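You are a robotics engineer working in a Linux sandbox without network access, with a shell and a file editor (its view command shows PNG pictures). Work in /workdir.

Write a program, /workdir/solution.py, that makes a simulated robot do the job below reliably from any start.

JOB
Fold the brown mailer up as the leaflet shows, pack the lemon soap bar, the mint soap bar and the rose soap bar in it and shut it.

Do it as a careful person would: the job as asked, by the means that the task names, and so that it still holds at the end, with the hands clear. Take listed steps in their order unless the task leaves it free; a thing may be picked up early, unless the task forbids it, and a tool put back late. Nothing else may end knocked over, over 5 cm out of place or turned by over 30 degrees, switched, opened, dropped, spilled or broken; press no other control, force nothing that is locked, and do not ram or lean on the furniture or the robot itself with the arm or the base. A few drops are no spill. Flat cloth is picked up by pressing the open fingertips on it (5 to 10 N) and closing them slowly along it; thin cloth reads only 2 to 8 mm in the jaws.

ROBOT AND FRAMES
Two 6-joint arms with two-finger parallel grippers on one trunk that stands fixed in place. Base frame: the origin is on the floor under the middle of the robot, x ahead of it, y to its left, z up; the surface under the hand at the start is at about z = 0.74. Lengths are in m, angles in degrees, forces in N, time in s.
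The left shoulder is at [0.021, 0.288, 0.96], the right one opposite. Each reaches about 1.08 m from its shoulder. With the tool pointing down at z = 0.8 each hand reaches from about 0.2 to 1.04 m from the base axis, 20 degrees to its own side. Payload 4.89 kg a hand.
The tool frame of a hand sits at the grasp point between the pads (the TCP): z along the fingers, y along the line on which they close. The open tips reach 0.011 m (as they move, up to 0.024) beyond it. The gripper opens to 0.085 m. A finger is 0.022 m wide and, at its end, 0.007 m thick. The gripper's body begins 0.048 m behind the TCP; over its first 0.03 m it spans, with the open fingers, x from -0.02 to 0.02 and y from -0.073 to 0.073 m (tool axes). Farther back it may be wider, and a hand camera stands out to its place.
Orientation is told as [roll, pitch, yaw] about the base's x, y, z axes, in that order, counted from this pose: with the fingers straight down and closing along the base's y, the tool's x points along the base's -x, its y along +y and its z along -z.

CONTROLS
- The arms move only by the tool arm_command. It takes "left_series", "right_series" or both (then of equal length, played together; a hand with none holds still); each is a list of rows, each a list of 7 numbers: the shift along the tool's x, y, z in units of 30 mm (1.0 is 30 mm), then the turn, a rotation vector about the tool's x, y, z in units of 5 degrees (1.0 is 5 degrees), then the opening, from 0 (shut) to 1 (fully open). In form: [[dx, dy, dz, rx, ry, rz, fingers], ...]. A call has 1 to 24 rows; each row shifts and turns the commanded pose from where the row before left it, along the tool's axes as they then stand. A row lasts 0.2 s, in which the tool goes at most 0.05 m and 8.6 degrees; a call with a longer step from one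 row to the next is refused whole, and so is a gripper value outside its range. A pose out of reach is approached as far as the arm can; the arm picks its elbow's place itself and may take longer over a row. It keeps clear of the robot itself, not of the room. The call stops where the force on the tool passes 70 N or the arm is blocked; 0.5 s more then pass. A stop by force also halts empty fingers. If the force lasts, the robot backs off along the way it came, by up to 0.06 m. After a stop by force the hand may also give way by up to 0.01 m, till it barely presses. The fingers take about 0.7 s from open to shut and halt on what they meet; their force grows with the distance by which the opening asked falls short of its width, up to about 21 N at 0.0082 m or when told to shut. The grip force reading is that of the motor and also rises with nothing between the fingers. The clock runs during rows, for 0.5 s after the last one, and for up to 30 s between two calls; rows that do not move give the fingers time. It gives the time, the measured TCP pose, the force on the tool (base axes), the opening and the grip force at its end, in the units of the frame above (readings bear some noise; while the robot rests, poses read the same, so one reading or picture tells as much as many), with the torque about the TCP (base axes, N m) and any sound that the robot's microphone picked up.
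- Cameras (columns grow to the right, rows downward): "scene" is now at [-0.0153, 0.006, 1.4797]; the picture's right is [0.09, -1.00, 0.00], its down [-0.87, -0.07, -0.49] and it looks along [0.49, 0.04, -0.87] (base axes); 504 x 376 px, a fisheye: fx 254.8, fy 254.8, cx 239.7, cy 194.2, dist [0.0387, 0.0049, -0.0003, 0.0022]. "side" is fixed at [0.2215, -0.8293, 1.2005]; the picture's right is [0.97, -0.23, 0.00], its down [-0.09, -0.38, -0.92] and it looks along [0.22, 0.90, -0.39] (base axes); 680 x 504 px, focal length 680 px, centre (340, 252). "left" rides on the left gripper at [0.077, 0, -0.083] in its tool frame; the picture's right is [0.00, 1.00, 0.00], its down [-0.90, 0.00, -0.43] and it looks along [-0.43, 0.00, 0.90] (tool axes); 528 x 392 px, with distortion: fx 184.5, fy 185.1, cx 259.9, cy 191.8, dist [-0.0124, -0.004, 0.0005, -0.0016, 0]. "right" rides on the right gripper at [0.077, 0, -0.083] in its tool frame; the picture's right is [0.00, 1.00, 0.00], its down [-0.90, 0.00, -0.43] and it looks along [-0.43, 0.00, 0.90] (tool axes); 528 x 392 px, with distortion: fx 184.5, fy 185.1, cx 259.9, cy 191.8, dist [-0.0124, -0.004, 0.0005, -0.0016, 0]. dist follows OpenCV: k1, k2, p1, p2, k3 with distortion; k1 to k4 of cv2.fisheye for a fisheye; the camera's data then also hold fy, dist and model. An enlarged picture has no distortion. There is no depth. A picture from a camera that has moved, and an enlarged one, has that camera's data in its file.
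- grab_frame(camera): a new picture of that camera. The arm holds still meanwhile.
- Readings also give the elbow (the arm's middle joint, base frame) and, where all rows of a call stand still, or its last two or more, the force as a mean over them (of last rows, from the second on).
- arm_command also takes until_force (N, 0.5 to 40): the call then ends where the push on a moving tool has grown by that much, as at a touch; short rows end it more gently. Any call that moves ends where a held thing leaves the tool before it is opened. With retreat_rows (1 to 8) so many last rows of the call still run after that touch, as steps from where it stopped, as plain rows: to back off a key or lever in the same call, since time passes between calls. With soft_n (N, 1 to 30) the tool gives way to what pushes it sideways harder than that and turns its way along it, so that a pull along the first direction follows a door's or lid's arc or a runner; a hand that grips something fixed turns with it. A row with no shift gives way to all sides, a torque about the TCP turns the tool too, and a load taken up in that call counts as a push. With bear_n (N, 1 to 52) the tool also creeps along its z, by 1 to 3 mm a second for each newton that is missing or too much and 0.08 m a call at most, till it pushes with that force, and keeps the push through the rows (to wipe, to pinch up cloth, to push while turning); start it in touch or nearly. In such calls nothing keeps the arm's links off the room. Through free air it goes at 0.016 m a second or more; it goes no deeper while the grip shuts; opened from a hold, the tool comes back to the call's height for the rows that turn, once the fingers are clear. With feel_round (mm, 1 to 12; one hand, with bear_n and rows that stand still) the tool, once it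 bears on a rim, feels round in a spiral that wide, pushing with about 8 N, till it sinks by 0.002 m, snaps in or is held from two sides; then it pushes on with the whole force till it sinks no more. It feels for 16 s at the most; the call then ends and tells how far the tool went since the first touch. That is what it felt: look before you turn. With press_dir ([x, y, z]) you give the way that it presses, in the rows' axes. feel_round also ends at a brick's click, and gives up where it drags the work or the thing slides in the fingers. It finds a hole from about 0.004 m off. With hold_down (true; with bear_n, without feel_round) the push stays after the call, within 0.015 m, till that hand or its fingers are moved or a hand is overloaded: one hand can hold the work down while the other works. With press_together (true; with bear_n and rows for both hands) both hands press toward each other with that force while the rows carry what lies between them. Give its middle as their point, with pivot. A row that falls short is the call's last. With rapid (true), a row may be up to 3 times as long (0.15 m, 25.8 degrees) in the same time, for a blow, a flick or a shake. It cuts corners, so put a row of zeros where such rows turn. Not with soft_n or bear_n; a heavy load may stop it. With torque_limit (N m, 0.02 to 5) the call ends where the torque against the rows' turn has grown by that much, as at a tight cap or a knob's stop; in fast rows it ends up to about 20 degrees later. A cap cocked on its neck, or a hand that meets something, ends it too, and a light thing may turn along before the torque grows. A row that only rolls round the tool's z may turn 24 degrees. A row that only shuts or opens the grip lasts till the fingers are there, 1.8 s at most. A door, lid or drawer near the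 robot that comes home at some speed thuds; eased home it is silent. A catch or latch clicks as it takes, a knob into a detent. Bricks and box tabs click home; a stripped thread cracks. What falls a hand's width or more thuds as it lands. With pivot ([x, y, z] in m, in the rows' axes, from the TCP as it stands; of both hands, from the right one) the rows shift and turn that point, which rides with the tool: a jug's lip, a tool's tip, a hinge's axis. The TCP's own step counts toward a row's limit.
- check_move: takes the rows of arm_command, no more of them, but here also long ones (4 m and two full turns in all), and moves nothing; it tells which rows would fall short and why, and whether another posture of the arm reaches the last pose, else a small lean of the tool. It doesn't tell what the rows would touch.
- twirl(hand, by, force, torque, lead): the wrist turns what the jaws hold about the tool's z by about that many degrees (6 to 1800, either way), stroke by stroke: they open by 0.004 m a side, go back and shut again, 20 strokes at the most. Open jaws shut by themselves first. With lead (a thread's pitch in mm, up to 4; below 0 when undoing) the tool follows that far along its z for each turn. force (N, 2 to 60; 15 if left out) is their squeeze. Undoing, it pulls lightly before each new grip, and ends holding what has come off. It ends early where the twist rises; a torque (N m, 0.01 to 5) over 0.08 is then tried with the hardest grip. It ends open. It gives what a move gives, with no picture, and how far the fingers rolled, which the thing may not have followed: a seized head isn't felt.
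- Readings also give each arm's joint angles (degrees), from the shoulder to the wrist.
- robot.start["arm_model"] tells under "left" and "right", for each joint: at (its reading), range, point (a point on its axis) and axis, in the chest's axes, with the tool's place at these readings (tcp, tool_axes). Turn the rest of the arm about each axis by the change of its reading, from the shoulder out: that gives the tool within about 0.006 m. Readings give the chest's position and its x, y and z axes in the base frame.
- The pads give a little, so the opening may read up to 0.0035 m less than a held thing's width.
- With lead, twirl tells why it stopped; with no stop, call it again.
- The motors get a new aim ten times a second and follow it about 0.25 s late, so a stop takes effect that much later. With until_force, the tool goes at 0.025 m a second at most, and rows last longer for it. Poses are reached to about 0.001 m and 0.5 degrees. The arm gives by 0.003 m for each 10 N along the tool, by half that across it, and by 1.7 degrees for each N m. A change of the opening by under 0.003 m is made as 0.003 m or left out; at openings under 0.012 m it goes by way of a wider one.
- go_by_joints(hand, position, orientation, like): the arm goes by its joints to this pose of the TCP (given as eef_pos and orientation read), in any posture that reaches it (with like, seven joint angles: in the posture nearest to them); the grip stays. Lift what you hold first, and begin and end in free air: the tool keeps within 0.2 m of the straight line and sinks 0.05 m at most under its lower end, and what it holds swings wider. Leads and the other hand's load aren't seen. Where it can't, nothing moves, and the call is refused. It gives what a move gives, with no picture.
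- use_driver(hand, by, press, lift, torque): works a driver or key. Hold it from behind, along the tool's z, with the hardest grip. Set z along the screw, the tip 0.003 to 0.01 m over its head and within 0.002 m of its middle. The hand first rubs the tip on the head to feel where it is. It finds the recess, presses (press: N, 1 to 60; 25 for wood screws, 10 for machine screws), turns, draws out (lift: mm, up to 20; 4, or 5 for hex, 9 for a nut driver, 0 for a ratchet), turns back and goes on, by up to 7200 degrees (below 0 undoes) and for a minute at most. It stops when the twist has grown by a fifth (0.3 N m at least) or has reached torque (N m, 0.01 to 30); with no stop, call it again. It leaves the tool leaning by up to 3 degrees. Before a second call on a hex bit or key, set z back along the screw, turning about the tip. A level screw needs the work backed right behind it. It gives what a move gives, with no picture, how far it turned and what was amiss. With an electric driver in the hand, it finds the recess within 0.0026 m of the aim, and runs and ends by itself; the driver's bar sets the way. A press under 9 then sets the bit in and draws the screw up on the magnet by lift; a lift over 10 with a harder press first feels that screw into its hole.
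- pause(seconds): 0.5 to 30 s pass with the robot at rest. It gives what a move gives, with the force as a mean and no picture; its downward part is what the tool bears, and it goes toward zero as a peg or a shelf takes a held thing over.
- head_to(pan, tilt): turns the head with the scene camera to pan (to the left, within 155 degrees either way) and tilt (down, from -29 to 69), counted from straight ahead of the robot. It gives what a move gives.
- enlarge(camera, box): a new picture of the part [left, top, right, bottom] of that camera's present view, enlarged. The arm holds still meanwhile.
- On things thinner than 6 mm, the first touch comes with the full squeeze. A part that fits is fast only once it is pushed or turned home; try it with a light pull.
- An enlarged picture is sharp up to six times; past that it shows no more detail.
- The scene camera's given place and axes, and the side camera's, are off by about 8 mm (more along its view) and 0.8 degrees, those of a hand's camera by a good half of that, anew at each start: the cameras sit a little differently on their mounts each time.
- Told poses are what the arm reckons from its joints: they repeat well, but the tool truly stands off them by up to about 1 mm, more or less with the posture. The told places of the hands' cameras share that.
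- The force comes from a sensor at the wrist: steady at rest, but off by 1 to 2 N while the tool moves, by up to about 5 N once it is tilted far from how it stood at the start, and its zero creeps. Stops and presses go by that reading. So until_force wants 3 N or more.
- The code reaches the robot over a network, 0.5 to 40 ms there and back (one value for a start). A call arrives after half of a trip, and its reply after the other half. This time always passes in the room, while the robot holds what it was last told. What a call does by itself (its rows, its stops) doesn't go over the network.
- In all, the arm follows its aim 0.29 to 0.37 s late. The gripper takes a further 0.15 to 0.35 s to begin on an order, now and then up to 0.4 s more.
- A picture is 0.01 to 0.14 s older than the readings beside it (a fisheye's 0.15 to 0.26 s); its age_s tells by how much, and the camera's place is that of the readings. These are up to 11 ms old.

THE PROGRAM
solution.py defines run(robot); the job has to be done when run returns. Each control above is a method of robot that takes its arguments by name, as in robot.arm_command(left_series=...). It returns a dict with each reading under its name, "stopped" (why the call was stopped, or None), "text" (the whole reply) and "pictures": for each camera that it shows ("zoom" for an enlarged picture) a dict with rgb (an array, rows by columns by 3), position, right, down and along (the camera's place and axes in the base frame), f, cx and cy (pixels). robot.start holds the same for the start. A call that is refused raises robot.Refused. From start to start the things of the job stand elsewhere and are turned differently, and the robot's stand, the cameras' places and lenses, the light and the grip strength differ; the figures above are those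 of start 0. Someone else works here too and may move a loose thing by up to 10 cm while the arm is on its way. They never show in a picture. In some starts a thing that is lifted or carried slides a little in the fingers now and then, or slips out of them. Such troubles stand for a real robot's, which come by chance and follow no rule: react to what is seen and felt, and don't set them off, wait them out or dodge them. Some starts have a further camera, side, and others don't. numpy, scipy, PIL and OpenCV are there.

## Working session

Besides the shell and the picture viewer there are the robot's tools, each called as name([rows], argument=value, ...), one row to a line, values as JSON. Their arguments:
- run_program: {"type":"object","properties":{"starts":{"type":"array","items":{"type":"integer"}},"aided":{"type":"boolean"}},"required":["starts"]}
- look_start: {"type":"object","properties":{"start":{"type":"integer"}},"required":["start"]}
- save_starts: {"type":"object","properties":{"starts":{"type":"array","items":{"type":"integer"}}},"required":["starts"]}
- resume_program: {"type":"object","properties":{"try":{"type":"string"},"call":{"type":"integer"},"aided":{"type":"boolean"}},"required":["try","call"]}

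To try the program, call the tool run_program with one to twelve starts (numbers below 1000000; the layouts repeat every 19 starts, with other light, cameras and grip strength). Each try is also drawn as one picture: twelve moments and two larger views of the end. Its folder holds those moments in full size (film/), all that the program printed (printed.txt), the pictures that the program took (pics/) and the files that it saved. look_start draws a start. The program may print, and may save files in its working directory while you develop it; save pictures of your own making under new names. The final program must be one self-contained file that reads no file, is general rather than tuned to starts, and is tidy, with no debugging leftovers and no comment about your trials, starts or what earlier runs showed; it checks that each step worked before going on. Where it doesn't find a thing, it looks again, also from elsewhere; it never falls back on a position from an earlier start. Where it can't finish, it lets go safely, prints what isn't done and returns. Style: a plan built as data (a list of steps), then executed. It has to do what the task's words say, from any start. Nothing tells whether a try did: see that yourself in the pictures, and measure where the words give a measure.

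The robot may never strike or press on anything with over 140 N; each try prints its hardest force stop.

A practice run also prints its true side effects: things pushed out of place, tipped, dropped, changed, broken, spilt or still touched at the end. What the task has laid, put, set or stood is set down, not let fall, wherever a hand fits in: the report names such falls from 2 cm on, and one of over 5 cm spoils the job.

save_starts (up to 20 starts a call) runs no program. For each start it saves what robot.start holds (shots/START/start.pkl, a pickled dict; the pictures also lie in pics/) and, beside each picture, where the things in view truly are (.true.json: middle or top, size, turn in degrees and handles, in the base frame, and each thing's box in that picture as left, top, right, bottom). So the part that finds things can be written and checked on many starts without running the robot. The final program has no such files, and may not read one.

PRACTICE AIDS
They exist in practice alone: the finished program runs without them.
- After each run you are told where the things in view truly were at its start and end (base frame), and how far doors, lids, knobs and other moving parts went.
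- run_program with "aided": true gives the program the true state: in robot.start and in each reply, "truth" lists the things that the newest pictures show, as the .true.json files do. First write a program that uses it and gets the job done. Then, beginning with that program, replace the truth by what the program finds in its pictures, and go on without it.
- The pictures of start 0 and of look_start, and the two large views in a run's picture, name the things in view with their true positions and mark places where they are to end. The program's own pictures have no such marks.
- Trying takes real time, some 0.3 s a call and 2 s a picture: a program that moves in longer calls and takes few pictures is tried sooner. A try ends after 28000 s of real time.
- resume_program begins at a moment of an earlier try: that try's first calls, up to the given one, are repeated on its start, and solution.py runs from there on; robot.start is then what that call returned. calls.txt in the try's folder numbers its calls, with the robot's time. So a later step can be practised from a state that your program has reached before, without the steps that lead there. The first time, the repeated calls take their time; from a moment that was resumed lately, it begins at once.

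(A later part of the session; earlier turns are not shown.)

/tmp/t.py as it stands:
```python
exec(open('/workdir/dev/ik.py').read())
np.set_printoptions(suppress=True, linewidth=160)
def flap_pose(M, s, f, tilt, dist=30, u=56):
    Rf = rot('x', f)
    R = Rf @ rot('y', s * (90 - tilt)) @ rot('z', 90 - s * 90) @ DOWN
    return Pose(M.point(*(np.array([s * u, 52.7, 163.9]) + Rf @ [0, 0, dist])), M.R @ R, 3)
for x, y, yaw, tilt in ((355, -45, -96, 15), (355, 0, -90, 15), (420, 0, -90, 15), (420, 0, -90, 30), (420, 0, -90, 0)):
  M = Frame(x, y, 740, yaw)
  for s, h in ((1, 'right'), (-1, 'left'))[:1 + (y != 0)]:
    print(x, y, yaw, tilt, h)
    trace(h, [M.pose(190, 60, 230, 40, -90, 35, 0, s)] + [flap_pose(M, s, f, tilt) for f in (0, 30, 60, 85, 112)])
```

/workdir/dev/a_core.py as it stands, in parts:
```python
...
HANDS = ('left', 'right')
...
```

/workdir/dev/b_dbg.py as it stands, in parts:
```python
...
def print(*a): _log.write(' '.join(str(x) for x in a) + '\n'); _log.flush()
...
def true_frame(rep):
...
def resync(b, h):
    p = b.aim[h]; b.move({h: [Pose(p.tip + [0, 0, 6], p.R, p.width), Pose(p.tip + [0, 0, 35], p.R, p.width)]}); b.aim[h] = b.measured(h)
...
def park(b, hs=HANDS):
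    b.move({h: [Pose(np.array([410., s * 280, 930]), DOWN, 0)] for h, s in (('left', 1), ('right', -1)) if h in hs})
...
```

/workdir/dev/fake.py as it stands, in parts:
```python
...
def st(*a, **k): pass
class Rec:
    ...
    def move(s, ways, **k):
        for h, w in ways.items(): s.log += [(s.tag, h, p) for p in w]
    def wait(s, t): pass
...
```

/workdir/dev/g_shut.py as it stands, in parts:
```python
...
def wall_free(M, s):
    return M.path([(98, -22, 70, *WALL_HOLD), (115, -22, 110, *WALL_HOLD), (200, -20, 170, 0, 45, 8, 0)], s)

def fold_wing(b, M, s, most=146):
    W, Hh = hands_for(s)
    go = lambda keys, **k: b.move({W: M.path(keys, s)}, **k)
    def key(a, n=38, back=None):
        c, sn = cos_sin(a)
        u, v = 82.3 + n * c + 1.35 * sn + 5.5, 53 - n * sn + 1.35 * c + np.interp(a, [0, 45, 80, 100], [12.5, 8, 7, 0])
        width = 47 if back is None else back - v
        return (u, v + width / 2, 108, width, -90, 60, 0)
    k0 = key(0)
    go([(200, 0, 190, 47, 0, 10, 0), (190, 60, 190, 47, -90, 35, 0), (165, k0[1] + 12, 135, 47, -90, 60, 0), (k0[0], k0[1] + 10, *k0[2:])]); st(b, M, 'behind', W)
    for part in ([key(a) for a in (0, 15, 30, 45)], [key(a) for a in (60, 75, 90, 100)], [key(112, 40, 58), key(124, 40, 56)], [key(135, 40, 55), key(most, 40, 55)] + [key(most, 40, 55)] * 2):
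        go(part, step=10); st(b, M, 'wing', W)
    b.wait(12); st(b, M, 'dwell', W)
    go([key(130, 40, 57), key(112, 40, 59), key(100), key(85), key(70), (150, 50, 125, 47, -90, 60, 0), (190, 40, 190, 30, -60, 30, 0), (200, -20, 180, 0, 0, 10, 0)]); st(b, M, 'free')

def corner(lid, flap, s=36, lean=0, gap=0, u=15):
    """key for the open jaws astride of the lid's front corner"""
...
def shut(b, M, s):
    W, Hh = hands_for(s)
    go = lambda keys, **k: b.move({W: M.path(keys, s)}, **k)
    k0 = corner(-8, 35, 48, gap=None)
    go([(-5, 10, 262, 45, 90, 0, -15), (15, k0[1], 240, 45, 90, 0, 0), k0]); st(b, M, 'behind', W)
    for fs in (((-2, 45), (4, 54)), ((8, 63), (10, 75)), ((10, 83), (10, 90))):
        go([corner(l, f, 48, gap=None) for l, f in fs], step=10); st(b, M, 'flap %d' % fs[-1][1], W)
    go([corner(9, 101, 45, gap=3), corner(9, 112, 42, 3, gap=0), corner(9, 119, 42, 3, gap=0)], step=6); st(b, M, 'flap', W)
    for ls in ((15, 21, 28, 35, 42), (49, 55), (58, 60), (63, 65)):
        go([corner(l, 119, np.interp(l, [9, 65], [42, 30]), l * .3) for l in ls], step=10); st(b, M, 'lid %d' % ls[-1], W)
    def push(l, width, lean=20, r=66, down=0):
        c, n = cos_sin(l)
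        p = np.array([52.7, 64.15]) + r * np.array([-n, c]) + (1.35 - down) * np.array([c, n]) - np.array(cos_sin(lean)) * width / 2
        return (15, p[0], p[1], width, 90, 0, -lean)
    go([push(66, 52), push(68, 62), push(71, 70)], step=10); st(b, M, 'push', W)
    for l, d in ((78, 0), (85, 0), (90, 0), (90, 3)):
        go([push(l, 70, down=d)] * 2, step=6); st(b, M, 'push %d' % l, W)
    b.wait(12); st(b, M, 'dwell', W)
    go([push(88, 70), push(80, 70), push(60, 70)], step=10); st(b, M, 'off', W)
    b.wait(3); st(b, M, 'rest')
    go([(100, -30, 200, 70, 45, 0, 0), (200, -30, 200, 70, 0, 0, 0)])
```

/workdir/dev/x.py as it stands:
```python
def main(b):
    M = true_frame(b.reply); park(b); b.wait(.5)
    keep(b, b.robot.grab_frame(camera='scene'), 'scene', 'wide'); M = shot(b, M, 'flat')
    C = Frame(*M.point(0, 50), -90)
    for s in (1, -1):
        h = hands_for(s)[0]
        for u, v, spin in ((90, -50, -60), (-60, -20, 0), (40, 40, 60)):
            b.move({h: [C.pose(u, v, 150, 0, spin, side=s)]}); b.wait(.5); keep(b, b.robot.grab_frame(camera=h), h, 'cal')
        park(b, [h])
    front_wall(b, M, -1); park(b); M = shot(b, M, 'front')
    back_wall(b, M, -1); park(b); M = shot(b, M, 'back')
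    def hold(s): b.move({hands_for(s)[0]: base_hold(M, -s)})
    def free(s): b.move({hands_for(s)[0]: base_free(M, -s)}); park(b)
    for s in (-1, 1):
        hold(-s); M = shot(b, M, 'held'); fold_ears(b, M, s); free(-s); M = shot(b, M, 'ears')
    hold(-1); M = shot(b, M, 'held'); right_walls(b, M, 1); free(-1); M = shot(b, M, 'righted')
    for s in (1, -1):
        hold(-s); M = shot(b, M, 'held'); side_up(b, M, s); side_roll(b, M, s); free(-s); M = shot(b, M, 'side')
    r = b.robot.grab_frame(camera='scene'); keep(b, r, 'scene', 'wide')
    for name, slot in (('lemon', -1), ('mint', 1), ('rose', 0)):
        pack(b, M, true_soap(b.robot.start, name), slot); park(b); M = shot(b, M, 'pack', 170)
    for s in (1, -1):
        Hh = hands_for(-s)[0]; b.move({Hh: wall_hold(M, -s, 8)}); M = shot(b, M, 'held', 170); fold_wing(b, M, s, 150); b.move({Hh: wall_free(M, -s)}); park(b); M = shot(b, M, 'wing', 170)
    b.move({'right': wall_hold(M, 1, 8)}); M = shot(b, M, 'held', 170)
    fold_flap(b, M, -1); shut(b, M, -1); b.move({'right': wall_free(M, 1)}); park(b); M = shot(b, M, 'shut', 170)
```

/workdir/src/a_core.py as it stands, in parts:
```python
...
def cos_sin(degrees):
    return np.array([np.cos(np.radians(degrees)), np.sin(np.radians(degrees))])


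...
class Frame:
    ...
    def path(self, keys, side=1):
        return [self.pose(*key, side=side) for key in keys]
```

```bash
cd /workdir && cat dev/vt.py dev/t.py dev/t2.py dev/fake.py dev/geo.py dev/ik.py dev/lay.py dev/mk dev/l dev/m dev/pk.py dev/top.py dev/cam.py; ls runs | tail -20; ls runs/054_start7 runs/054_start7/* | head -120
```

```text
import pickle, glob, sys, time
for f in ('a_core', 'b_model', 'c_vision'): exec(open('/workdir/src/%s.py' % f).read())
np.set_printoptions(precision=2, suppress=True, linewidth=200)
exec('\n'.join(l for l in open('/workdir/dev/b_dbg.py').read().split('def angles')[0].split('\n') if '_log' not in l))
def true_angles(p): return {t['name'][13:]: t['now'] for t in p['truth'] if 'now' in t and t['name'].startswith('brown mailer ')}
def err(M, T): d = T.local(M.frame.origin); return '%5.1f %5.1f %5.2f' % (d[0], d[1], (M.frame.yaw - T.yaw + 180) % 360 - 180)
def draw(pic, M, reach=4, k=2):
    im = cv2.resize(np.uint8(pic.rgb), None, fx=k, fy=k, interpolation=cv2.INTER_CUBIC); e = pic.edges(M, reach); m = pic.misses(M, e)
    for s in M.slabs: cv2.polylines(im, [np.int32((pic.project(s[len(s) // 2:]) + .5) * k * 8 - 4)], True, (255, 255, 255), 1, cv2.LINE_AA, 3)
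    for p, x in zip(e.pixels, m): cv2.circle(im, tuple(np.int32((p + .5) * k * 8 - 4)), 12, (0, 0, 255) if abs(x) < 1 else (255, 0, 0), -1, cv2.LINE_AA, 3)
    return im
def calibrate(run, show=True):
    P = [pickle.load(open(f, 'rb')) for f in sorted(glob.glob(run + '/v*.pkl'))]
    cams = {n: Camera(n) for n in MOUNT_SPREAD}; pics = [Picture(cams[p['camera']], p) for p in P]
    t = time.time(); M = search_mailer(pics[0], Mailer(Frame(420, 0, 740, -90)), 300, 180); T = true_frame(P[1])
    if show: print('coarse', err(M, T), '%.1fs' % (time.time() - t))
    for i in (1, 3, 6): pics[i].learn_colours(M)
    t = time.time(); M, q = fit(pics[1:2], M)
    if show: print('scene', err(M, T), q, '%.1fs' % (time.time() - t))
    t = time.time(); M, q = fit(pics[1:8], M, cameras=list(cams.values()), reaches=(24, 20, 16, 10, 6, 4, 4))
    if show:
        print('cal', err(M, T), q, '%.1fs' % (time.time() - t)); print({n: c.error for n, c in cams.items()})
        for p in pics[1:8]: e = p.edges(M, 4); m = p.misses(M, e); print('  ', p.camera.name, len(m), e.in_view, '%.2f %.2f' % (np.median(m), 1.48 * np.median(abs(m))), end='')
        print()
    return P, pics, M
if __name__ == '__main__':
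    from PIL import Image
    for run in sorted(glob.glob('runs/054_*')): P, pics, M = calibrate(run)
    a, b = draw(pics[1], M), draw(pics[3], M); Image.fromarray(np.hstack([a[100:884], b])).save('pics/r.png')
from vt import *
for run in sorted(glob.glob('runs/054_*')):
    P, pics, M = calibrate(run, False); print(run)
    for i, (p, pic) in enumerate(zip(P, pics)):
        if i not in (0, 1, 19, 21, 24, 27, 23, 29): continue
        s = '%2d %-6s' % (i, p['tag']); t0 = time.time()
        for name in BAR_HUES:
            T = [t for t in p['truth'] if t['name'] == name + ' soap bar']
            if p['camera'] != 'scene': a = search_bar(pic, name, np.r_[p['tool'][0][:2], 757], 110, 1.)
            elif p['tag'] == 'pack': a = search_bar(pic, name, M.frame.point(0, 0, 19.7), 80, 1.5)
            else: a = search_bar(pic, name, M.frame.point(0, 100, 17), 400, 2.5)
            s += ' | %s %.2f' % (name, a[0])
            if T: s += ' %5.1f %5.1f %3.0f' % (*(a[1].origin[:2] - np.array(T[0]['centre'][:2]) * 1000), (a[1].yaw - T[0]['yaw'] + 90) % 180 - 90)
        print(s, '%.1fs' % (time.time() - t0))
from fake import *
from scipy.spatial import ConvexHull
L = chain(Frame(0, 0, 0, 0))
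W = np.array([(p.tip - p.R[:, 2] * (242 + tip_length(p.width))) * [1 if h == 'right' else -1, 1, 1] for _, h, p in L])
for i in ConvexHull(W[:, :2]).vertices: print(L[i][0], np.round(W[i]), np.round(L[i][2].tip))
import sys; sys.path.insert(0, '/workdir/dev')
from ik import *
import glob
for f in sorted(glob.glob('/workdir/dev/[c-g]_*.py')): exec(open(f).read())
def st(*a, **k): pass
class Rec:
    def __init__(s): s.log = []; s.reply = {'text': 'click', 'left_grasp_force': 0, 'right_grasp_force': 0}; s.tag = ''
    def move(s, ways, **k):
        for h, w in ways.items(): s.log += [(s.tag, h, p) for p in w]
    def wait(s, t): pass
    def force(s, h): return np.array([11., 0, 0])
def chain(M, fs=-1, bs=-1, ls=-1):
    b = Rec()
    def do(tag, f, *a): b.tag = tag; f(b, M, *a)
    def hold(s): b.tag = 'hold'; b.move({hands_for(s)[0]: base_hold(M, -s)})
    do('front', front_wall, fs); do('back', back_wall, bs)
    for s in (-1, 1): hold(-s); do('ears', fold_ears, s)
    do('right', right_walls, 1)
    for s in (1, -1): hold(-s); do('up', side_up, s); do('roll', side_roll, s)
    for s in (1, -1): b.tag = 'whold'; b.move({hands_for(-s)[0]: wall_hold(M, -s)}); do('wing', fold_wing, s)
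    do('flap', fold_flap, ls); do('shut', shut, ls)
    return b.log
if __name__ == '__main__':
    from lay import things
    L = chain(Frame(0, 0, 0, 0))
    W = np.array([p.tip - p.R[:, 2] * (242 + tip_length(p.width)) for _, _, p in L]); S = np.array([1 if h == 'left' else -1 for _, h, _ in L]); tags = np.array([t + h[0] for t, h, _ in L])
    def worst(x, y, yaw):
        P = W @ rot('z', yaw).T + [x, y, 740]; d = np.hypot(P[:, 0] - 60, P[:, 1] - 420 * S)
        return {t: d[tags == t].min() for t in dict.fromkeys(tags)}
    for k in range(19):
        m = [t for t in things(k) if t['name'] == 'brown mailer'][0]
        w = worst(m['centre'][0] * 1000, m['centre'][1] * 1000, m['yaw'])
        print(k, m['centre'][:2], m['yaw'], ' '.join('%s:%.0f' % (t, d) for t, d in w.items() if d < 295))
    for x in (330, 350, 380, 420):
        print('x', x)
        for yaw in range(-115, -60, 10): print(yaw, [int(min(worst(x, y, yaw).values())) for y in range(-120, 161, 40)])
"""offline clearance model, mailer frame in mm"""
import numpy as np, cv2
from scipy.spatial.transform import Rotation as Rot
from scipy.spatial import cKDTree
R0 = np.diag([-1., 1., -1.])
def Rax(ax, d): return Rot.from_rotvec(np.array(ax, float) * np.radians(d)).as_matrix()
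Rx = lambda d: Rax([1,0,0], d); Ry = lambda d: Rax([0,1,0], d); Rz = lambda d: Rax([0,0,1], d)
def ori(spin=0, lu=0, lv=0): return Ry(lu) @ Rx(-lv) @ Rz(90 + spin) @ R0
def cs(a): return np.cos(np.radians(a)), np.sin(np.radians(a))
def tiplen(w): return 24 - 56.9 + np.sqrt(57.15 ** 2 - (w / 2 - 5.4) ** 2)
def fill(poly, d=2.):
    poly = np.array(poly, np.float32); lo, hi = poly.min(0), poly.max(0)
    P = [(x, y) for x in np.arange(lo[0], hi[0], d) for y in np.arange(lo[1], hi[1], d) if cv2.pointPolygonTest(poly, (float(x), float(y)), False) > 0]
    return np.array(P + list(rim(poly, d)))
def rim(poly, d=2.):
    poly = np.array(poly, float); P = []
    for a, b in zip(poly, np.roll(poly, -1, 0)): P += list(np.linspace(a, b, int(np.linalg.norm(b - a) / d) + 2))
    return np.array(P)
def prism(poly, x0, x1, d=3.):
    f, r = fill(poly, d), rim(poly, d)
    return np.vstack([np.c_[np.full(len(f), x), f] for x in (x0, x1)] + [np.c_[np.full(len(r), x), r] for x in np.linspace(x0, x1, int((x1 - x0) / d) + 2)])
_c = {}
def gripper(w):
    """parts: points (x, y, h above the tips)"""
    w = round(w)
    if w in _c: return _c[w]
    a = w / 2; t = tiplen(w); k = w / 85; parts = {}
    for n, s in (('+', 1), ('-', -1)):
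        S = lambda p: [(s * y, h) for y, h in p]
        parts['pad' + n] = prism(S([(a, 0), (a + 7, 0), (a + 7, 7), (a + 12.5, 8), (a + 13, 38), (a, 38)]), -11, 11, 2.)
        ky, kh = 62 + 8 * k, t + 68 + 14 * k
        parts['link' + n] = np.vstack([prism(S([(a + 2, 38), (a + 13, 38), (a + 27, 46), (ky, kh), (ky - 4, kh + 10), (30, t + 88), (30, t + 74), (ky - 14, kh), (a + 14, 55), (a + 2, 55)]), -13, 13),
                                       prism(S([(a + 1, 42), (a + 12, 42), (19, t + 74), (7, t + 74)]), -20, 20)])
    parts['palm'] = prism([(-42, t + 66), (-20, t + 56), (20, t + 56), (42, t + 66), (42, t + 91), (-42, t + 91)], -20, 20, 4.)
    parts['body'] = np.array([(r * np.cos(q), r * np.sin(q), t + h) for h in range(88, 300, 5) for r in ([38] if h < 200 else [45]) for q in np.arange(0, 6.28, .12)])
    parts['block'] = prism([(-18, t + 76), (18, t + 76), (18, t + 123), (-18, t + 123)], -56, -36, 4.)
    parts['cam'] = prism([(-24, t + 78), (24, t + 78), (24, t + 115), (-24, t + 115)], 38, 102, 4.)
    _c[w] = parts; return parts
def place(tip, R, w): return {n: np.array(tip) + (P * [1, 1, -1]) @ R.T for n, P in gripper(w).items()}
WING = [(0, 1.6), (10.4, 4), (26.4, 12.8), (42.4, 27.6), (53.6, 43.6), (53.6, 72.8), (0, 93.6)]
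def _def():
    D = {'base': (None, None, None, [(-93, -51.7), (93, -51.7), (93, 51.7), (-93, 51.7)])}
    D['FW'] = ('base', (0, -51.7), (0, -1), [(-91.5, -51.7), (91.5, -51.7), (91.5, -114.5), (-91.5, -114.5)])
    D['BW'] = ('base', (0, 51.7), (0, 1), [(-91.5, 51.7), (91.5, 51.7), (91.5, 114.5), (-91.5, 114.5)])
    D['L'] = ('BW', (0, 114.5), (0, 1), [(-83.5, 114.5), (83.5, 114.5), (83.5, 214.2), (-83.5, 214.2)])
    D['TF'] = ('L', (0, 214.2), (0, 1), [(-78.5, 214.2), (78.5, 214.2), (78.5, 255), (72, 267), (60, 272.5), (-60, 272.5), (-72, 267), (-78.5, 255)])
    for n, s in (('R', 1), ('L', -1)):
        for m, t, par in (('B', 1, 'BW'), ('F', -1, 'FW')):
            D[n + m + 'E'] = (par, (s * 90, 0), (s, 0), [(s * u, t * v) for u, v in [(90, 55), (139, 55), (139, 98), (115, 112), (90, 112.5)]])
        D[n + 'LW'] = ('L', (s * 82.3, 0), (s, 0), [(s * (82.3 + a), 114.5 + r) for a, r in WING])
        D[n + 'OW'] = ('base', (s * 93, 0), (s, 0), [(s * 93, -53.5), (s * 156.3, -53.5), (s * 156.3, 53.5), (s * 93, 53.5)])
        D[n + 'WT'] = (n + 'OW', (s * 156.3, 0), (s, 0), [(s * 156.3, -50), (s * 163.1, -50), (s * 163.1, 50), (s * 156.3, 50)])
        D[n + 'IW'] = (n + 'WT', (s * 163.1, 0), (s, 0), [(s * u, v) for u, v in [(163.1, -49), (226, -46.5), (226, -9.5), (229.5, -9.5), (229.5, 9.5), (226, 9.5), (226, 46.5), (163.1, 49)]])
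    return D
DEF = _def(); PTS = {n: np.c_[fill(d[3]), np.full(len(fill(d[3])), 1.35)] for n, d in DEF.items()}
def xf(n, A):
    par, h, d, _ = DEF[n]
    if par is None: return np.eye(3), np.zeros(3)
    Rp, tp = xf(par, A); h = np.array([*h, 1.35]); R = Rax(np.cross([*d, 0], [0, 0, 1]), A.get(n, 0))
    return Rp @ R, Rp @ (h - R @ h) + tp
def card(A): return {n: PTS[n] @ xf(n, A)[0].T + xf(n, A)[1] for n in DEF}
def clear(tip, R, w, A, skip=(), extra=None, show=8):
    C = card(A); C.update(extra or {}); Gp = place(tip, R, w); out = []
    for n, P in C.items():
        T = cKDTree(P); best = min((T.query(Q, distance_upper_bound=40)[0].min() - 1.35, g) for g, Q in Gp.items() if n not in skip and (n, g[:3]) not in skip) if n not in skip else (99, '')
        if best[0] < show: out.append((best[0], n, best[1]))
    low = min((Q[:, 2].min(), g) for g, Q in Gp.items() if g[:3] != 'pad')
    wc = np.array(tip) - R[:, 2] * (242 + tiplen(w))
    return ' '.join('%s/%s:%.0f' % (n, g, d) for d, n, g in sorted(out)) + ' | low %.0f wc(%.0f,%.0f) k=%.0f' % (low[0], wc[0], wc[1], abs(wc[0]) - .87 * wc[1])
def two(a, b):
    A, B = place(*a), place(*b); T = {n: cKDTree(P) for n, P in B.items()}
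    return min((round(T[m].query(P)[0].min()), n, m) for n, P in A.items() for m in B)
import pickle, numpy as np, sys
from scipy.spatial.transform import Rotation as Rot
exec(open('/workdir/dev/a_core.py').read())
AM = pickle.load(open('/workdir/shots/0/start.pkl', 'rb'))['arm_model']
IDX = [0, 1, 3, 4, 5, 6]
def fk(hand, q):
    m = AM[hand]; R = np.eye(3); t = np.zeros(3); P, A = [], []
    for i, a in zip(IDX, q):
        p, ax = np.array(m['point'][i]) * 1000 + [0, 0, 960], np.array(m['axis'][i])
        P.append(R @ p + t); A.append(R @ ax)
        Ri = Rot.from_rotvec(ax * np.radians(a - m['at'][i])).as_matrix()
        t = R @ (p - Ri @ p) + t; R = R @ Ri
    return R @ (np.array(m['tcp']) * 1000 + [0, 0, 960]) + t, R @ np.array(m['tool_axes']).T, np.array(P), np.array(A)
def ik(hand, pose, q):
    q = np.array(q, float); goal = tcp_of(pose)
    for _ in range(60):
        p, R, P, A = fk(hand, q)
        e = np.r_[(goal - p) / 300, Rot.from_matrix(pose.R @ R.T).as_rotvec()]
        if np.abs(e).max() < 1e-4: break
        J = np.vstack([np.cross(A, p - P).T / 300, A.T])
        q += np.degrees(np.clip(J.T @ np.linalg.solve(J @ J.T + 1e-5 * np.eye(6), e), -.2, .2))
    return q, np.abs(e).max()
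def home(hand): return [AM[hand]['at'][i] for i in IDX]
def trace(hand, poses, q=None, show=True):
    q = home(hand) if q is None else q; out = []
    p, R, _, _ = fk(hand, q); a = Pose(p + R[:, 2] * tip_length(poses[0].width), R, poses[0].width)
    for b in poses:
        for c in Arms.between(a, b, 5): q, err = ik(hand, c, q)
        a = b; P = fk(hand, q)[2]; wc = tcp_of(b) - b.R[:, 2] * 242
        out.append((q.copy(), np.hypot(*(wc[:2] - P[0][:2]))))
        if show: print(np.round(q), 'd=%.0f' % out[-1][1], 'wc', np.round(wc), 'w1', np.round(P[3]), '' if err < 1e-3 else 'FAIL')
    return out
import json, glob, numpy as np
def things(k):
    T = {}
    for f in glob.glob('shots/%d/pics/*.true.json' % k):
        d = json.load(open(f))
        for t in (d if isinstance(d, list) else d.get('things', d.get('truth'))): T[(t['name'], tuple(np.round(t.get('centre', t.get('top', [0,0,0])), 2)))] = t
    return list(T.values())
if __name__ == '__main__':
  for k in range(19):
    T = things(k); m = [t for t in T if t['name'] == 'brown mailer'][0]; o = np.array(m['centre'][:2]); a = np.radians(m['yaw']); R = np.array([[np.cos(a), -np.sin(a)], [np.sin(a), np.cos(a)]])
    s = '%2d (%.2f,%.2f,%d)' % (k, *o, m['yaw'])
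    for t in sorted(T, key=lambda t: t['name']):
        if 'soap bar' in t['name'] and 'goal' not in t['name']:
            p = R.T @ (np.array(t['centre'][:2]) - o) * 1000; s += ' %s(%d,%d)' % (t['name'][0], *p)
    ob = [(R.T @ (np.array(t['centre'][:2]) - o) * 1000, t['name']) for t in T if 'valve' in t['name'] or 'housing' in t['name']]
    for w in ('valve', 'housing'):
        c = [p for p, n in ob if w in n]
        if c: p = min(c, key=lambda p: np.hypot(p[0], p[1])); s += ' %s(%d,%d)' % (w[0].upper(), *p)
    d = lambda u, v, sg: np.linalg.norm(o + R @ np.array([u, v]) / 1000 - [.06, -sg * .42])
    s += ' d(232,-30) L%.2f R%.2f' % (d(-232, -30, -1), d(232, -30, 1))
    print(s)
#!/bin/bash
cd /workdir; cat dev/[a-w]_*.py dev/x.py > solution.py; python3 -m pyflakes solution.py 2>/dev/null | grep -i undefined; python3 -c "import ast;ast.parse(open('solution.py').read())"
#!/bin/bash
cd /workdir; for d in $(ls -d runs/* | tail -${1:-1}); do echo $d; cat $d/log.txt | cut -c1-${2:-300}; tail -1 $d/calls.txt | cut -c1-40; done; date
#!/bin/bash
cd /workdir; rm -f pics/m.png; d=$(ls -d runs/* | tail -1); f=$(ls $d/pics/*zoom.png 2>/dev/null); [ -z "$f" ] && f=$(ls $d/film/*.png | tail -2); python3 dev/mont.py pics/m.png ${1:-2} ${2:-600} $f
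import pickle,sys
from PIL import Image, ImageDraw
cols,w=int(sys.argv[1]),int(sys.argv[2]); ims=[]
for f in sys.argv[3:]:
    im=Image.fromarray(pickle.load(open(f,'rb'))['rgb']); im=im.resize((w,w*im.size[1]//im.size[0]),Image.LANCZOS); ImageDraw.Draw(im).text((3,3),f[5:],fill=(255,255,0)); ims.append(im)
h=max(i.size[1] for i in ims); M=Image.new('RGB',(w*cols,h*((len(ims)+cols-1)//cols)))
for k,i in enumerate(ims): M.paste(i,(k%cols*w,k//cols*h))
M.save('pics/m.png')
import sys; sys.path.insert(0,'dev')
from cam import *; from lay import *
from PIL import Image
ims=[]
for k in map(int, sys.argv[1:]):
    c=load('shots/%d/pics/000_scene.png'%k)
    im=rect(c,[0,0,.74],[0,-1,0],[1,0,0],(-.5,.5),(.12,.9),.0026).copy()
    cv2.putText(im,str(k),(3,15),0,.5,(255,255,0),1); ims.append(im)
while len(ims)%5: ims.append(ims[0]*0)
Image.fromarray(np.vstack([np.hstack(ims[i:i+5]) for i in range(0,len(ims),5)])).save('pics/r.png')
import numpy as np, cv2, json
def load(f):
    c=json.load(open(f.replace('.png','.json'))); c['rgb']=cv2.imread(f)[:,:,::-1].copy(); return c
def project(c,P):
    P=np.asarray(P,float)-np.array(c['position'])
    x,y,z=P@np.array(c['right']),P@np.array(c['down']),P@np.array(c['along'])
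    x,y=x/z,y/z
    if c.get('model')=='fisheye':
        r=np.hypot(x,y)+1e-12; t=np.arctan(r); k=c['dist']; s=t*(1+k[0]*t**2+k[1]*t**4+k[2]*t**6+k[3]*t**8)/r; x,y=x*s,y*s
    elif 'dist' in c:
        k1,k2,p1,p2,k3=c['dist']; r2=x*x+y*y; s=1+k1*r2+k2*r2**2+k3*r2**3
        x,y=x*s+2*p1*x*y+p2*(r2+2*x*x), y*s+p1*(r2+2*y*y)+2*p2*x*y
    return np.stack([c['f']*x+c['cx'],c.get('fy',c['f'])*y+c['cy']],-1)
def rect(c,o,u,v,ur,vr,res):
    U,V=np.meshgrid(np.arange(ur[0],ur[1],res),np.arange(vr[1],vr[0],-res))
    P=np.array(o)+U[...,None]*np.array(u)+V[...,None]*np.array(v)
    q=project(c,P).astype(np.float32)
    return cv2.remap(c['rgb'],q[...,0],q[...,1],cv2.INTER_CUBIC)
041_start0
042_start0
043_start0
044_start0
045_start0
046_start0
047_start0
048_start0
049_start0
050_start13
051_start13
052_start13
052_start32
052_start51
053_start7
053_start8
053_start9
054_start7
054_start8
054_start9
runs/054_start7/calls.txt
runs/054_start7/film.png
runs/054_start7/log.txt
runs/054_start7/printed.txt
runs/054_start7/solution.py
runs/054_start7/v00_wide.pkl
runs/054_start7/v01_flat.pkl
runs/054_start7/v02_cal.pkl
runs/054_start7/v03_cal.pkl
runs/054_start7/v04_cal.pkl
runs/054_start7/v05_cal.pkl
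runs/054_start7/v06_cal.pkl
runs/054_start7/v07_cal.pkl
runs/054_start7/v08_front.pkl
runs/054_start7/v09_back.pkl
runs/054_start7/v10_held.pkl
runs/054_start7/v11_ears.pkl
runs/054_start7/v12_held.pkl
runs/054_start7/v13_ears.pkl
runs/054_start7/v14_held.pkl
runs/054_start7/v15_righted.pkl
runs/054_start7/v16_held.pkl
runs/054_start7/v17_side.pkl
runs/054_start7/v18_held.pkl
runs/054_start7/v19_side.pkl
runs/054_start7/v20_wide.pkl
runs/054_start7/v21_hover.pkl
runs/054_start7/v22_carry.pkl
runs/054_start7/v23_pack.pkl
runs/054_start7/v24_hover.pkl
runs/054_start7/v25_carry.pkl
runs/054_start7/v26_pack.pkl
runs/054_start7/v27_hover.pkl
runs/054_start7/v28_carry.pkl
runs/054_start7/v29_pack.pkl
runs/054_start7/v30_held.pkl
runs/054_start7/v31_wing.pkl
runs/054_start7/v32_held.pkl
runs/054_start7/v33_wing.pkl
runs/054_start7/v34_held.pkl
runs/054_start7/v35_shut.pkl

runs/054_start7:
calls.txt
film
film.png
log.txt
pics
printed.txt
solution.py
v00_wide.pkl
v01_flat.pkl
v02_cal.pkl
v03_cal.pkl
v04_cal.pkl
v05_cal.pkl
v06_cal.pkl
v07_cal.pkl
v08_front.pkl
v09_back.pkl
v10_held.pkl
v11_ears.pkl
v12_held.pkl
v13_ears.pkl
v14_held.pkl
v15_righted.pkl
v16_held.pkl
v17_side.pkl
v18_held.pkl
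v19_side.pkl
v20_wide.pkl
v21_hover.pkl
v22_carry.pkl
v23_pack.pkl
v24_hover.pkl
v25_carry.pkl
v26_pack.pkl
v27_hover.pkl
v28_carry.pkl
v29_pack.pkl
v30_held.pkl
v31_wing.pkl
v32_held.pkl
v33_wing.pkl
v34_held.pkl
v35_shut.pkl

runs/054_start7/film:
00_0s.png
01_21s.png
02_42s.png
03_73s.png
04_112s.png
05_133s.png
06_187s.png
07_232s.png
08_290s.png
09_359s.png
10_425s.png
11_539s.png

runs/054_start7/pics:
000_left.json
000_left.png
000_right.json
000_right.png
000_scene.json
000_scene.png
000_side.json
000_side.png
003_scene.json
003_scene.png
004_zoom.json
004_zoom.png
007_right.json
007_right.png
011_right.json
011_right.png
014_right.json
014_right.png
```

View /workdir/start0/pics/000_scene.png

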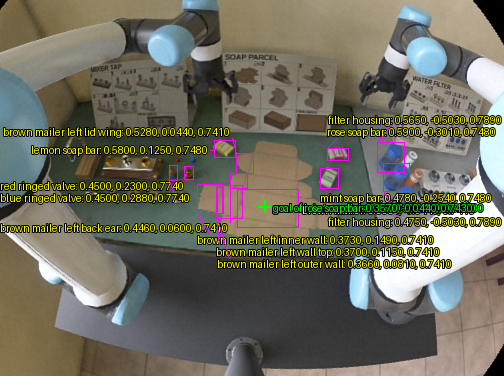

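View /workdir/start0/pics/000_side.png

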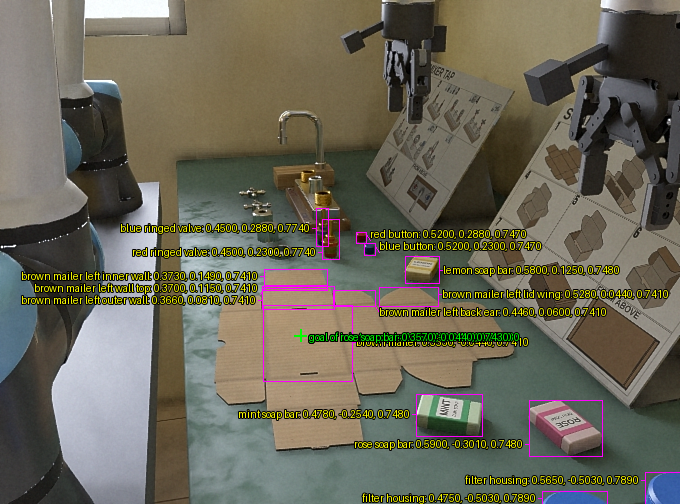

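```bash
cd /workdir && for s in 7 8 9; do grep -n "enlarge" runs/054_start$s/calls.txt | tail -3 | cut -c1-150; done; tail -32 runs/054_start7/calls.txt | cut -c1-140; tail -28 runs/054_start7/log.txt | cut -c1-200
```

```text
193:193 464.2 s enlarge
195:195 468.4 s enlarge
223:223 539.0 s enlarge
193:193 483.2 s enlarge
195:195 487.4 s enlarge
223:223 559.4 s enlarge
192:192 478.2 s enlarge
194:194 482.3 s enlarge
224:224 556.6 s enlarge
192 464.2 s arm_command
193 464.2 s enlarge
194 468.4 s arm_command
195 468.4 s enlarge
196 474.4 s arm_command
197 476.2 s arm_command
198 478.0 s arm_command
199 488.5 s pause
200 489.7 s arm_command
201 491.9 s arm_command
202 494.7 s arm_command
203 496.5 s arm_command
204 497.9 s arm_command
205 498.9 s arm_command
206 500.3 s arm_command
207 502.0 s arm_command
208 503.1 s arm_command
209 504.1 s arm_command
210 505.7 s arm_command
211 507.7 s arm_command
212 509.5 s arm_command
213 510.7 s arm_command
214 511.7 s arm_command
215 512.7 s arm_command
216 525.2 s pause
217 526.8 s arm_command
218 530.3 s pause
219 532.0 s arm_command
220 534.8 s arm_command
221 537.2 s arm_command
222 539.0 s arm_command
223 539.0 s enlarge
  shot held 
clamp | l 19.7,51.7,183.8 F -0,-1,-0 w2.7 | 
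bend | l 19.6,57.2,180.9 F 1,-1,-1 w2.7 | BW=88 L=-5 TF=35
bend | l 19.6,69.5,170.2 F -0,-1,2 w3.2 | BW=85 L=-12 TF=75
dwell | l 19.6,69.7,170.1 F 0,-1,2 w3.2 | 
back | l 19.3,42.0,178.8 F 1,1,-0 w3.2 | BW=89 L=-0 TF=45
free | l 20.1,1.2,222.5 F 0,0,-2 w30.0 | TF=37
behind | l -15.5,82.4,206.5 F 0,0,-1 w55.9 | 
flap 54 | l -15.3,40.3,190.7 F 0,1,1 w55.9 | BW=91 L=6 TF=44
flap 75 | l -15.5,20.3,168.6 F 0,0,2 w55.9 | L=12 TF=68
flap 90 | l -15.3,14.8,156.8 F 1,-0,4 w56.4 | L=15 TF=80
flap | l -15.3,21.3,140.8 F -1,-1,3 w39.2 | L=10 TF=116
lid 42 | l -15.1,-9.1,113.3 F -0,-1,6 w38.1 | L=38 RLW=89 TF=116
lid 55 | l -15.2,-16.8,98.3 F 0,-3,6 w38.3 | L=51
lid 60 | l -15.1,-18.9,91.7 F -1,-3,6 w38.3 | L=57
lid 65 | l -14.9,-19.6,85.0 F 0,-3,3 w41.6 | L=62 TF=114
push | l -14.8,-41.3,80.1 F 2,6,5 w76.4 | LWT=91 M-0.5,-0.5/0.3 TF=75
push 78 | l -14.8,-43.6,75.9 F -0,5,10 w78.0 | L=65 TF=72
push 85 | l -14.9,-46.8,69.9 F -1,-1,13 w80.7 | L=70 TF=64
push 90 | l -14.6,-48.7,64.7 F -1,-4,13 w83.7 | L=76 LLW=89 TF=57
push 90 | l -14.8,-48.6,62.0 F -1,-5,13 w84.8 | L=79 TF=53
dwell | l -14.9,-48.3,61.5 F -1,-4,12 w85.0 | RIW=87
off | l -14.9,-35.6,88.1 F -0,4,0 w72.1 | L=54 TF=84
rest | TF=82
   ( stopped in row 3 (left hand): the held thing left the tool;  )
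  shot shut M-3.0,-1.7/0.8 RWT=92
ALL BW=91 FW=89 L=54 LBE=90 LFE=90 LIW=87 LLW=89 LOW=90 LWT=91 RBE=90 RFE=90 RIW=87 RLW=89 ROW=90 RWT=92 TF=82
END 539.0
```

```bash
cd /workdir && python3 dev/top.py 0 1 2 3 4 5 6 7 8 9 10 11 12 13 14 15 16 17 18; cat runs/049_start0/log.txt | cut -c1-200 | tail -40
```

```text
start | BW=90 FW=90 LLW=85 LWT=91 M0.0,0.0/0.0 RBE=90 RIW=90 RLW=85 ROW=90 RWT=89 TF=-1
hold | r 96.4,-21.1,64.0 F 4,-5,25 | 
clamp | l 20.2,51.8,182.9 F 1,-0,-0 w3.2 | M-0.3,0.3/0.5
bend | l 20.2,57.5,180.1 F 1,0,0 w3.2 | BW=88 L=-5 TF=35
bend | l 20.5,70.1,170.1 F 1,2,4 w2.8 | BW=85 L=-12 M-0.1,1.3/-0.1 TF=74
dwell | l 20.3,70.2,170.1 F 1,2,4 w2.8 | 
back | l 20.0,41.7,178.0 F 1,3,-0 w3.2 | BW=89 L=0 TF=44
free | l 20.4,1.0,221.7 F 1,3,-2 w29.9 | TF=37
behind | l -14.6,83.2,206.0 F -0,-0,-0 w55.9 | 
flap 54 | l -14.6,40.5,190.2 F -0,1,0 w55.7 | BW=91 L=6 TF=44
flap 75 | l -14.8,20.5,168.6 F 0,1,3 w55.9 | L=13 TF=67
flap 90 | l -15.0,15.0,156.1 F -0,-0,3 w56.4 | L=16 TF=80
flap | l -14.8,21.6,139.9 F -2,-2,4 w40.0 | L=11 TF=117
lid 42 | l -15.2,-9.1,111.6 F -0,0,4 w39.1 | L=38 LLW=88 RIW=86 RLW=89 RWT=94 TF=115
lid 55 | l -15.0,-17.1,97.4 F -0,-1,6 w39.1 | L=52 LIW=89 TF=114
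lid 60 | l -15.0,-18.7,91.2 F 0,-3,7 w39.6 | L=58
lid 65 | l -15.0,-20.1,84.7 F 0,-3,6 w39.1 | L=65 TF=113
push | l -15.6,-41.6,76.8 F 0,4,2 w71.3 | L=67 LWT=90 TF=105
push 78 | l -15.2,-44.8,68.2 F -0,1,3 w70.8 | L=75 LLW=89 TF=101
push 85 | l -15.0,-46.5,59.9 F -0,2,2 w70.8 | L=83 TF=96
push 90 | l -15.1,-46.6,54.3 F 0,2,2 w70.8 | L=88 TF=92
push 90 | l -15.3,-47.1,52.4 F 0,1,3 w71.3 | L=90 TF=90
dwell | l -15.4,-47.2,51.8 F 0,1,3 w70.8 | 
off | l -15.4,-37.5,86.4 F 0,1,-1 w70.4 | 
rest | 
end | LOW=90 RWT=93
[('right wall top', 93.0), ('left wall top', 89.6), ('right outer wall', 89.6), ('right lid wing', 89.0), ('right inner wall', 86.3), ('right back ear', 89.9), ('left lid wing', 89.0), ('left outer wa
   snap 
   snap 
ALL BW=91 FW=90 L=90 LIW=89 LLW=89 LOW=90 LWT=90 RBE=90 RIW=86 RLW=89 ROW=90 RWT=93 TF=90
END 489.0
```

```bash
cd /workdir && cp dev/x.py dev/old/x054.py && python3 - <<'E'
s=open('dev/g_shut.py').read()
a=s.index("    go([push(66, 52)"); b=s.index("    b.wait(12); st(b, M, 'dwell', W)\n    go([push(88")
s=s[:a]+"""    for l, f, al in ((69, 114, 25), (73, 109, 21), (77, 104, 17), (81, 100, 13)):
        go([corner(l, f, al, 20)], step=4); st(b, M, 'deep %d' % l, W)
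    k = corner(81, 100, 13, 20); print(k)
    for wd, r in ((36, 82), (44, 80), (52, 77), (60, 74)):
        go([push(81, wd, r=r)] * 2, step=3); st(b, M, 'open %d' % wd, W)
    for l, d in ((85, 0), (90, 0), (90, 3)):
        go([push(l, 64, r=72, down=d)] * 2, step=6); st(b, M, 'push %d' % l, W)
"""+s[b:]
s=s.replace("go([push(88, 70), push(80, 70), push(60, 70)], step=10)","go([push(88, 64, r=72), push(80, 64, r=72), push(60, 64, r=72)], step=10)")
open('dev/g_shut.py','w').write(s)
open('dev/x.py','w').write('''def main(b):
    M = true_frame(b.reply); st(b, M, 'start', HANDS)
    shut(b, M, -1); resync(b, 'right'); b.move({'right': wall_free(M, 1)[1:]}); park(b); b.robot.enlarge(camera='scene', box=[200, 130, 330, 260]); st(b, M, 'end')
''')
E
dev/mk; python3 - <<'E'
import sys; sys.path.insert(0,'/workdir/dev')
from fake import *
for l,f,al in ((65,119,30),(69, 114, 25), (73, 109, 21), (77, 104, 17), (81, 100, 13)):
    k=corner(l,f,al,20); c=np.array(cos_sin(20)); back=np.array(k[1:3])+c*k[3]/2; front=np.array(k[1:3])-c*k[3]/2
    print(l,np.round(k,1),np.round(front,1),np.round(back,1),np.linalg.norm(back-[52.7,64.15]))
E
```

```text
65 [ 15.  -18.1  83.1  39.9  90.    0.  -20. ] [-36.9  76.3] [ 0.6 89.9] 58.109047635488366
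69 [ 15.  -22.7  81.3  37.7  90.    0.  -20. ] [-40.4  74.8] [-5.  87.7] 62.321989547142024
73 [ 15.  -26.4  78.4  36.   90.    0.  -20. ] [-43.3  72.3] [-9.5 84.6] 65.42902222310694
77 [ 15.  -29.8  75.3  33.4  90.    0.  -20. ] [-45.5  69.6] [-14.1  81. ] 68.92860456585542
81 [ 15.  -33.   71.8  29.7  90.    0.  -20. ] [-46.9  66.7] [-19.   76.9] 72.82987602035216
```

View /workdir/pics/r.png

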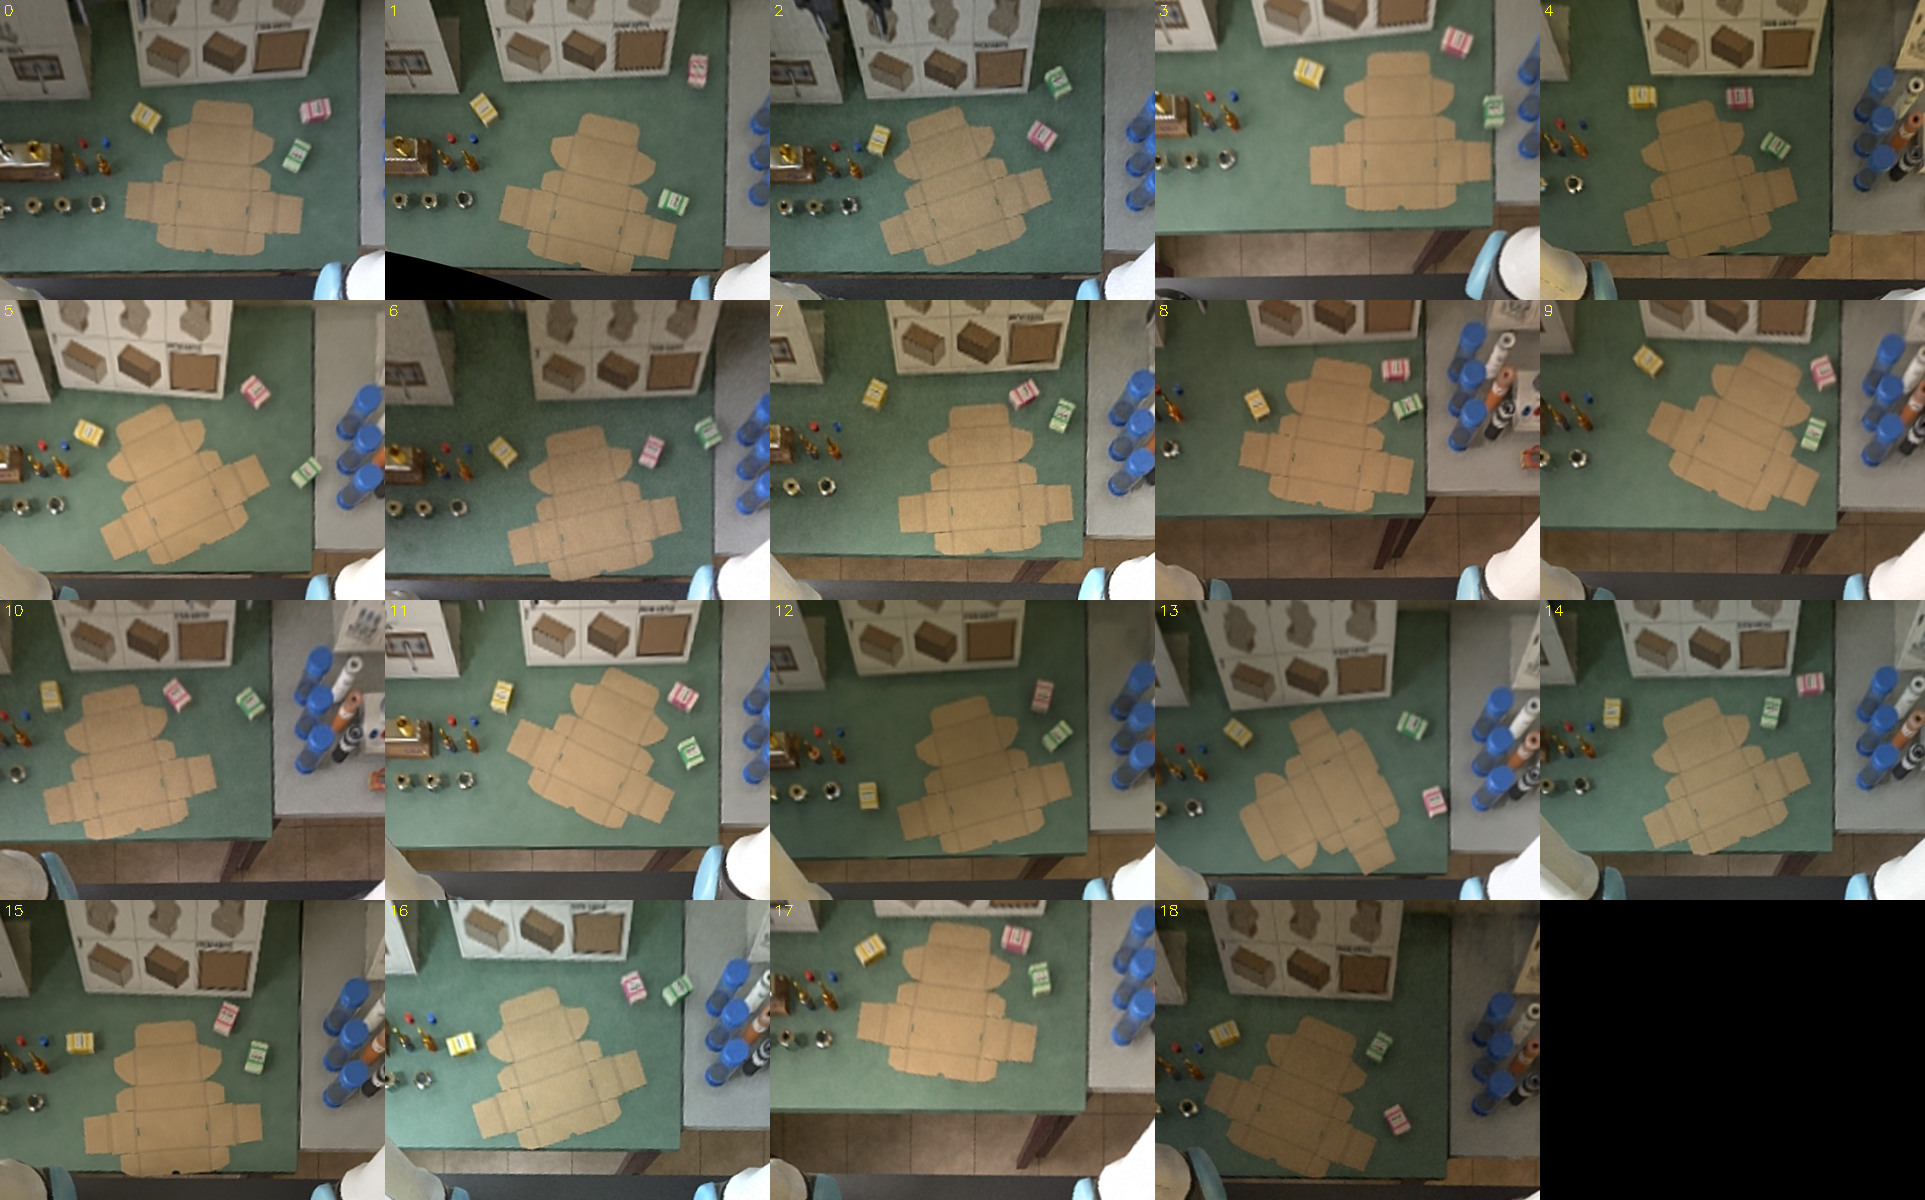

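```bash
cd /workdir && python3 - <<'E'
s=open('dev/g_shut.py').read()
a=s.index("    for l, f, al in ((69"); b=s.index("    b.wait(3); st(b, M, 'rest')")
s=s[:a]+"""    for l, f, al in ((69, 114, 25), (73, 109, 21), (77, 104, 17)):
        go([corner(l, f, al, 20)], step=4); st(b, M, 'deep %d' % l, W)
    for l, wd, lean in ((78, 41, 17), (79, 49, 14), (81, 56, 14)):
        go([push(l, wd, lean, r=70)] * 2, step=3); st(b, M, 'open %d' % wd, W)
    for l, d in ((85, 0), (90, 0), (90, 3)):
        go([push(l, 56, 14, r=70, down=d)] * 2, step=6); st(b, M, 'push %d' % l, W)
    b.wait(12); st(b, M, 'dwell', W)
    go([push(l, 56, 14, r=70) for l in (88, 80, 60)], step=10); st(b, M, 'off', W)
"""+s[b:]
open('dev/g_shut.py','w').write(s)
E
dev/mk
```

```text
(no output)
```

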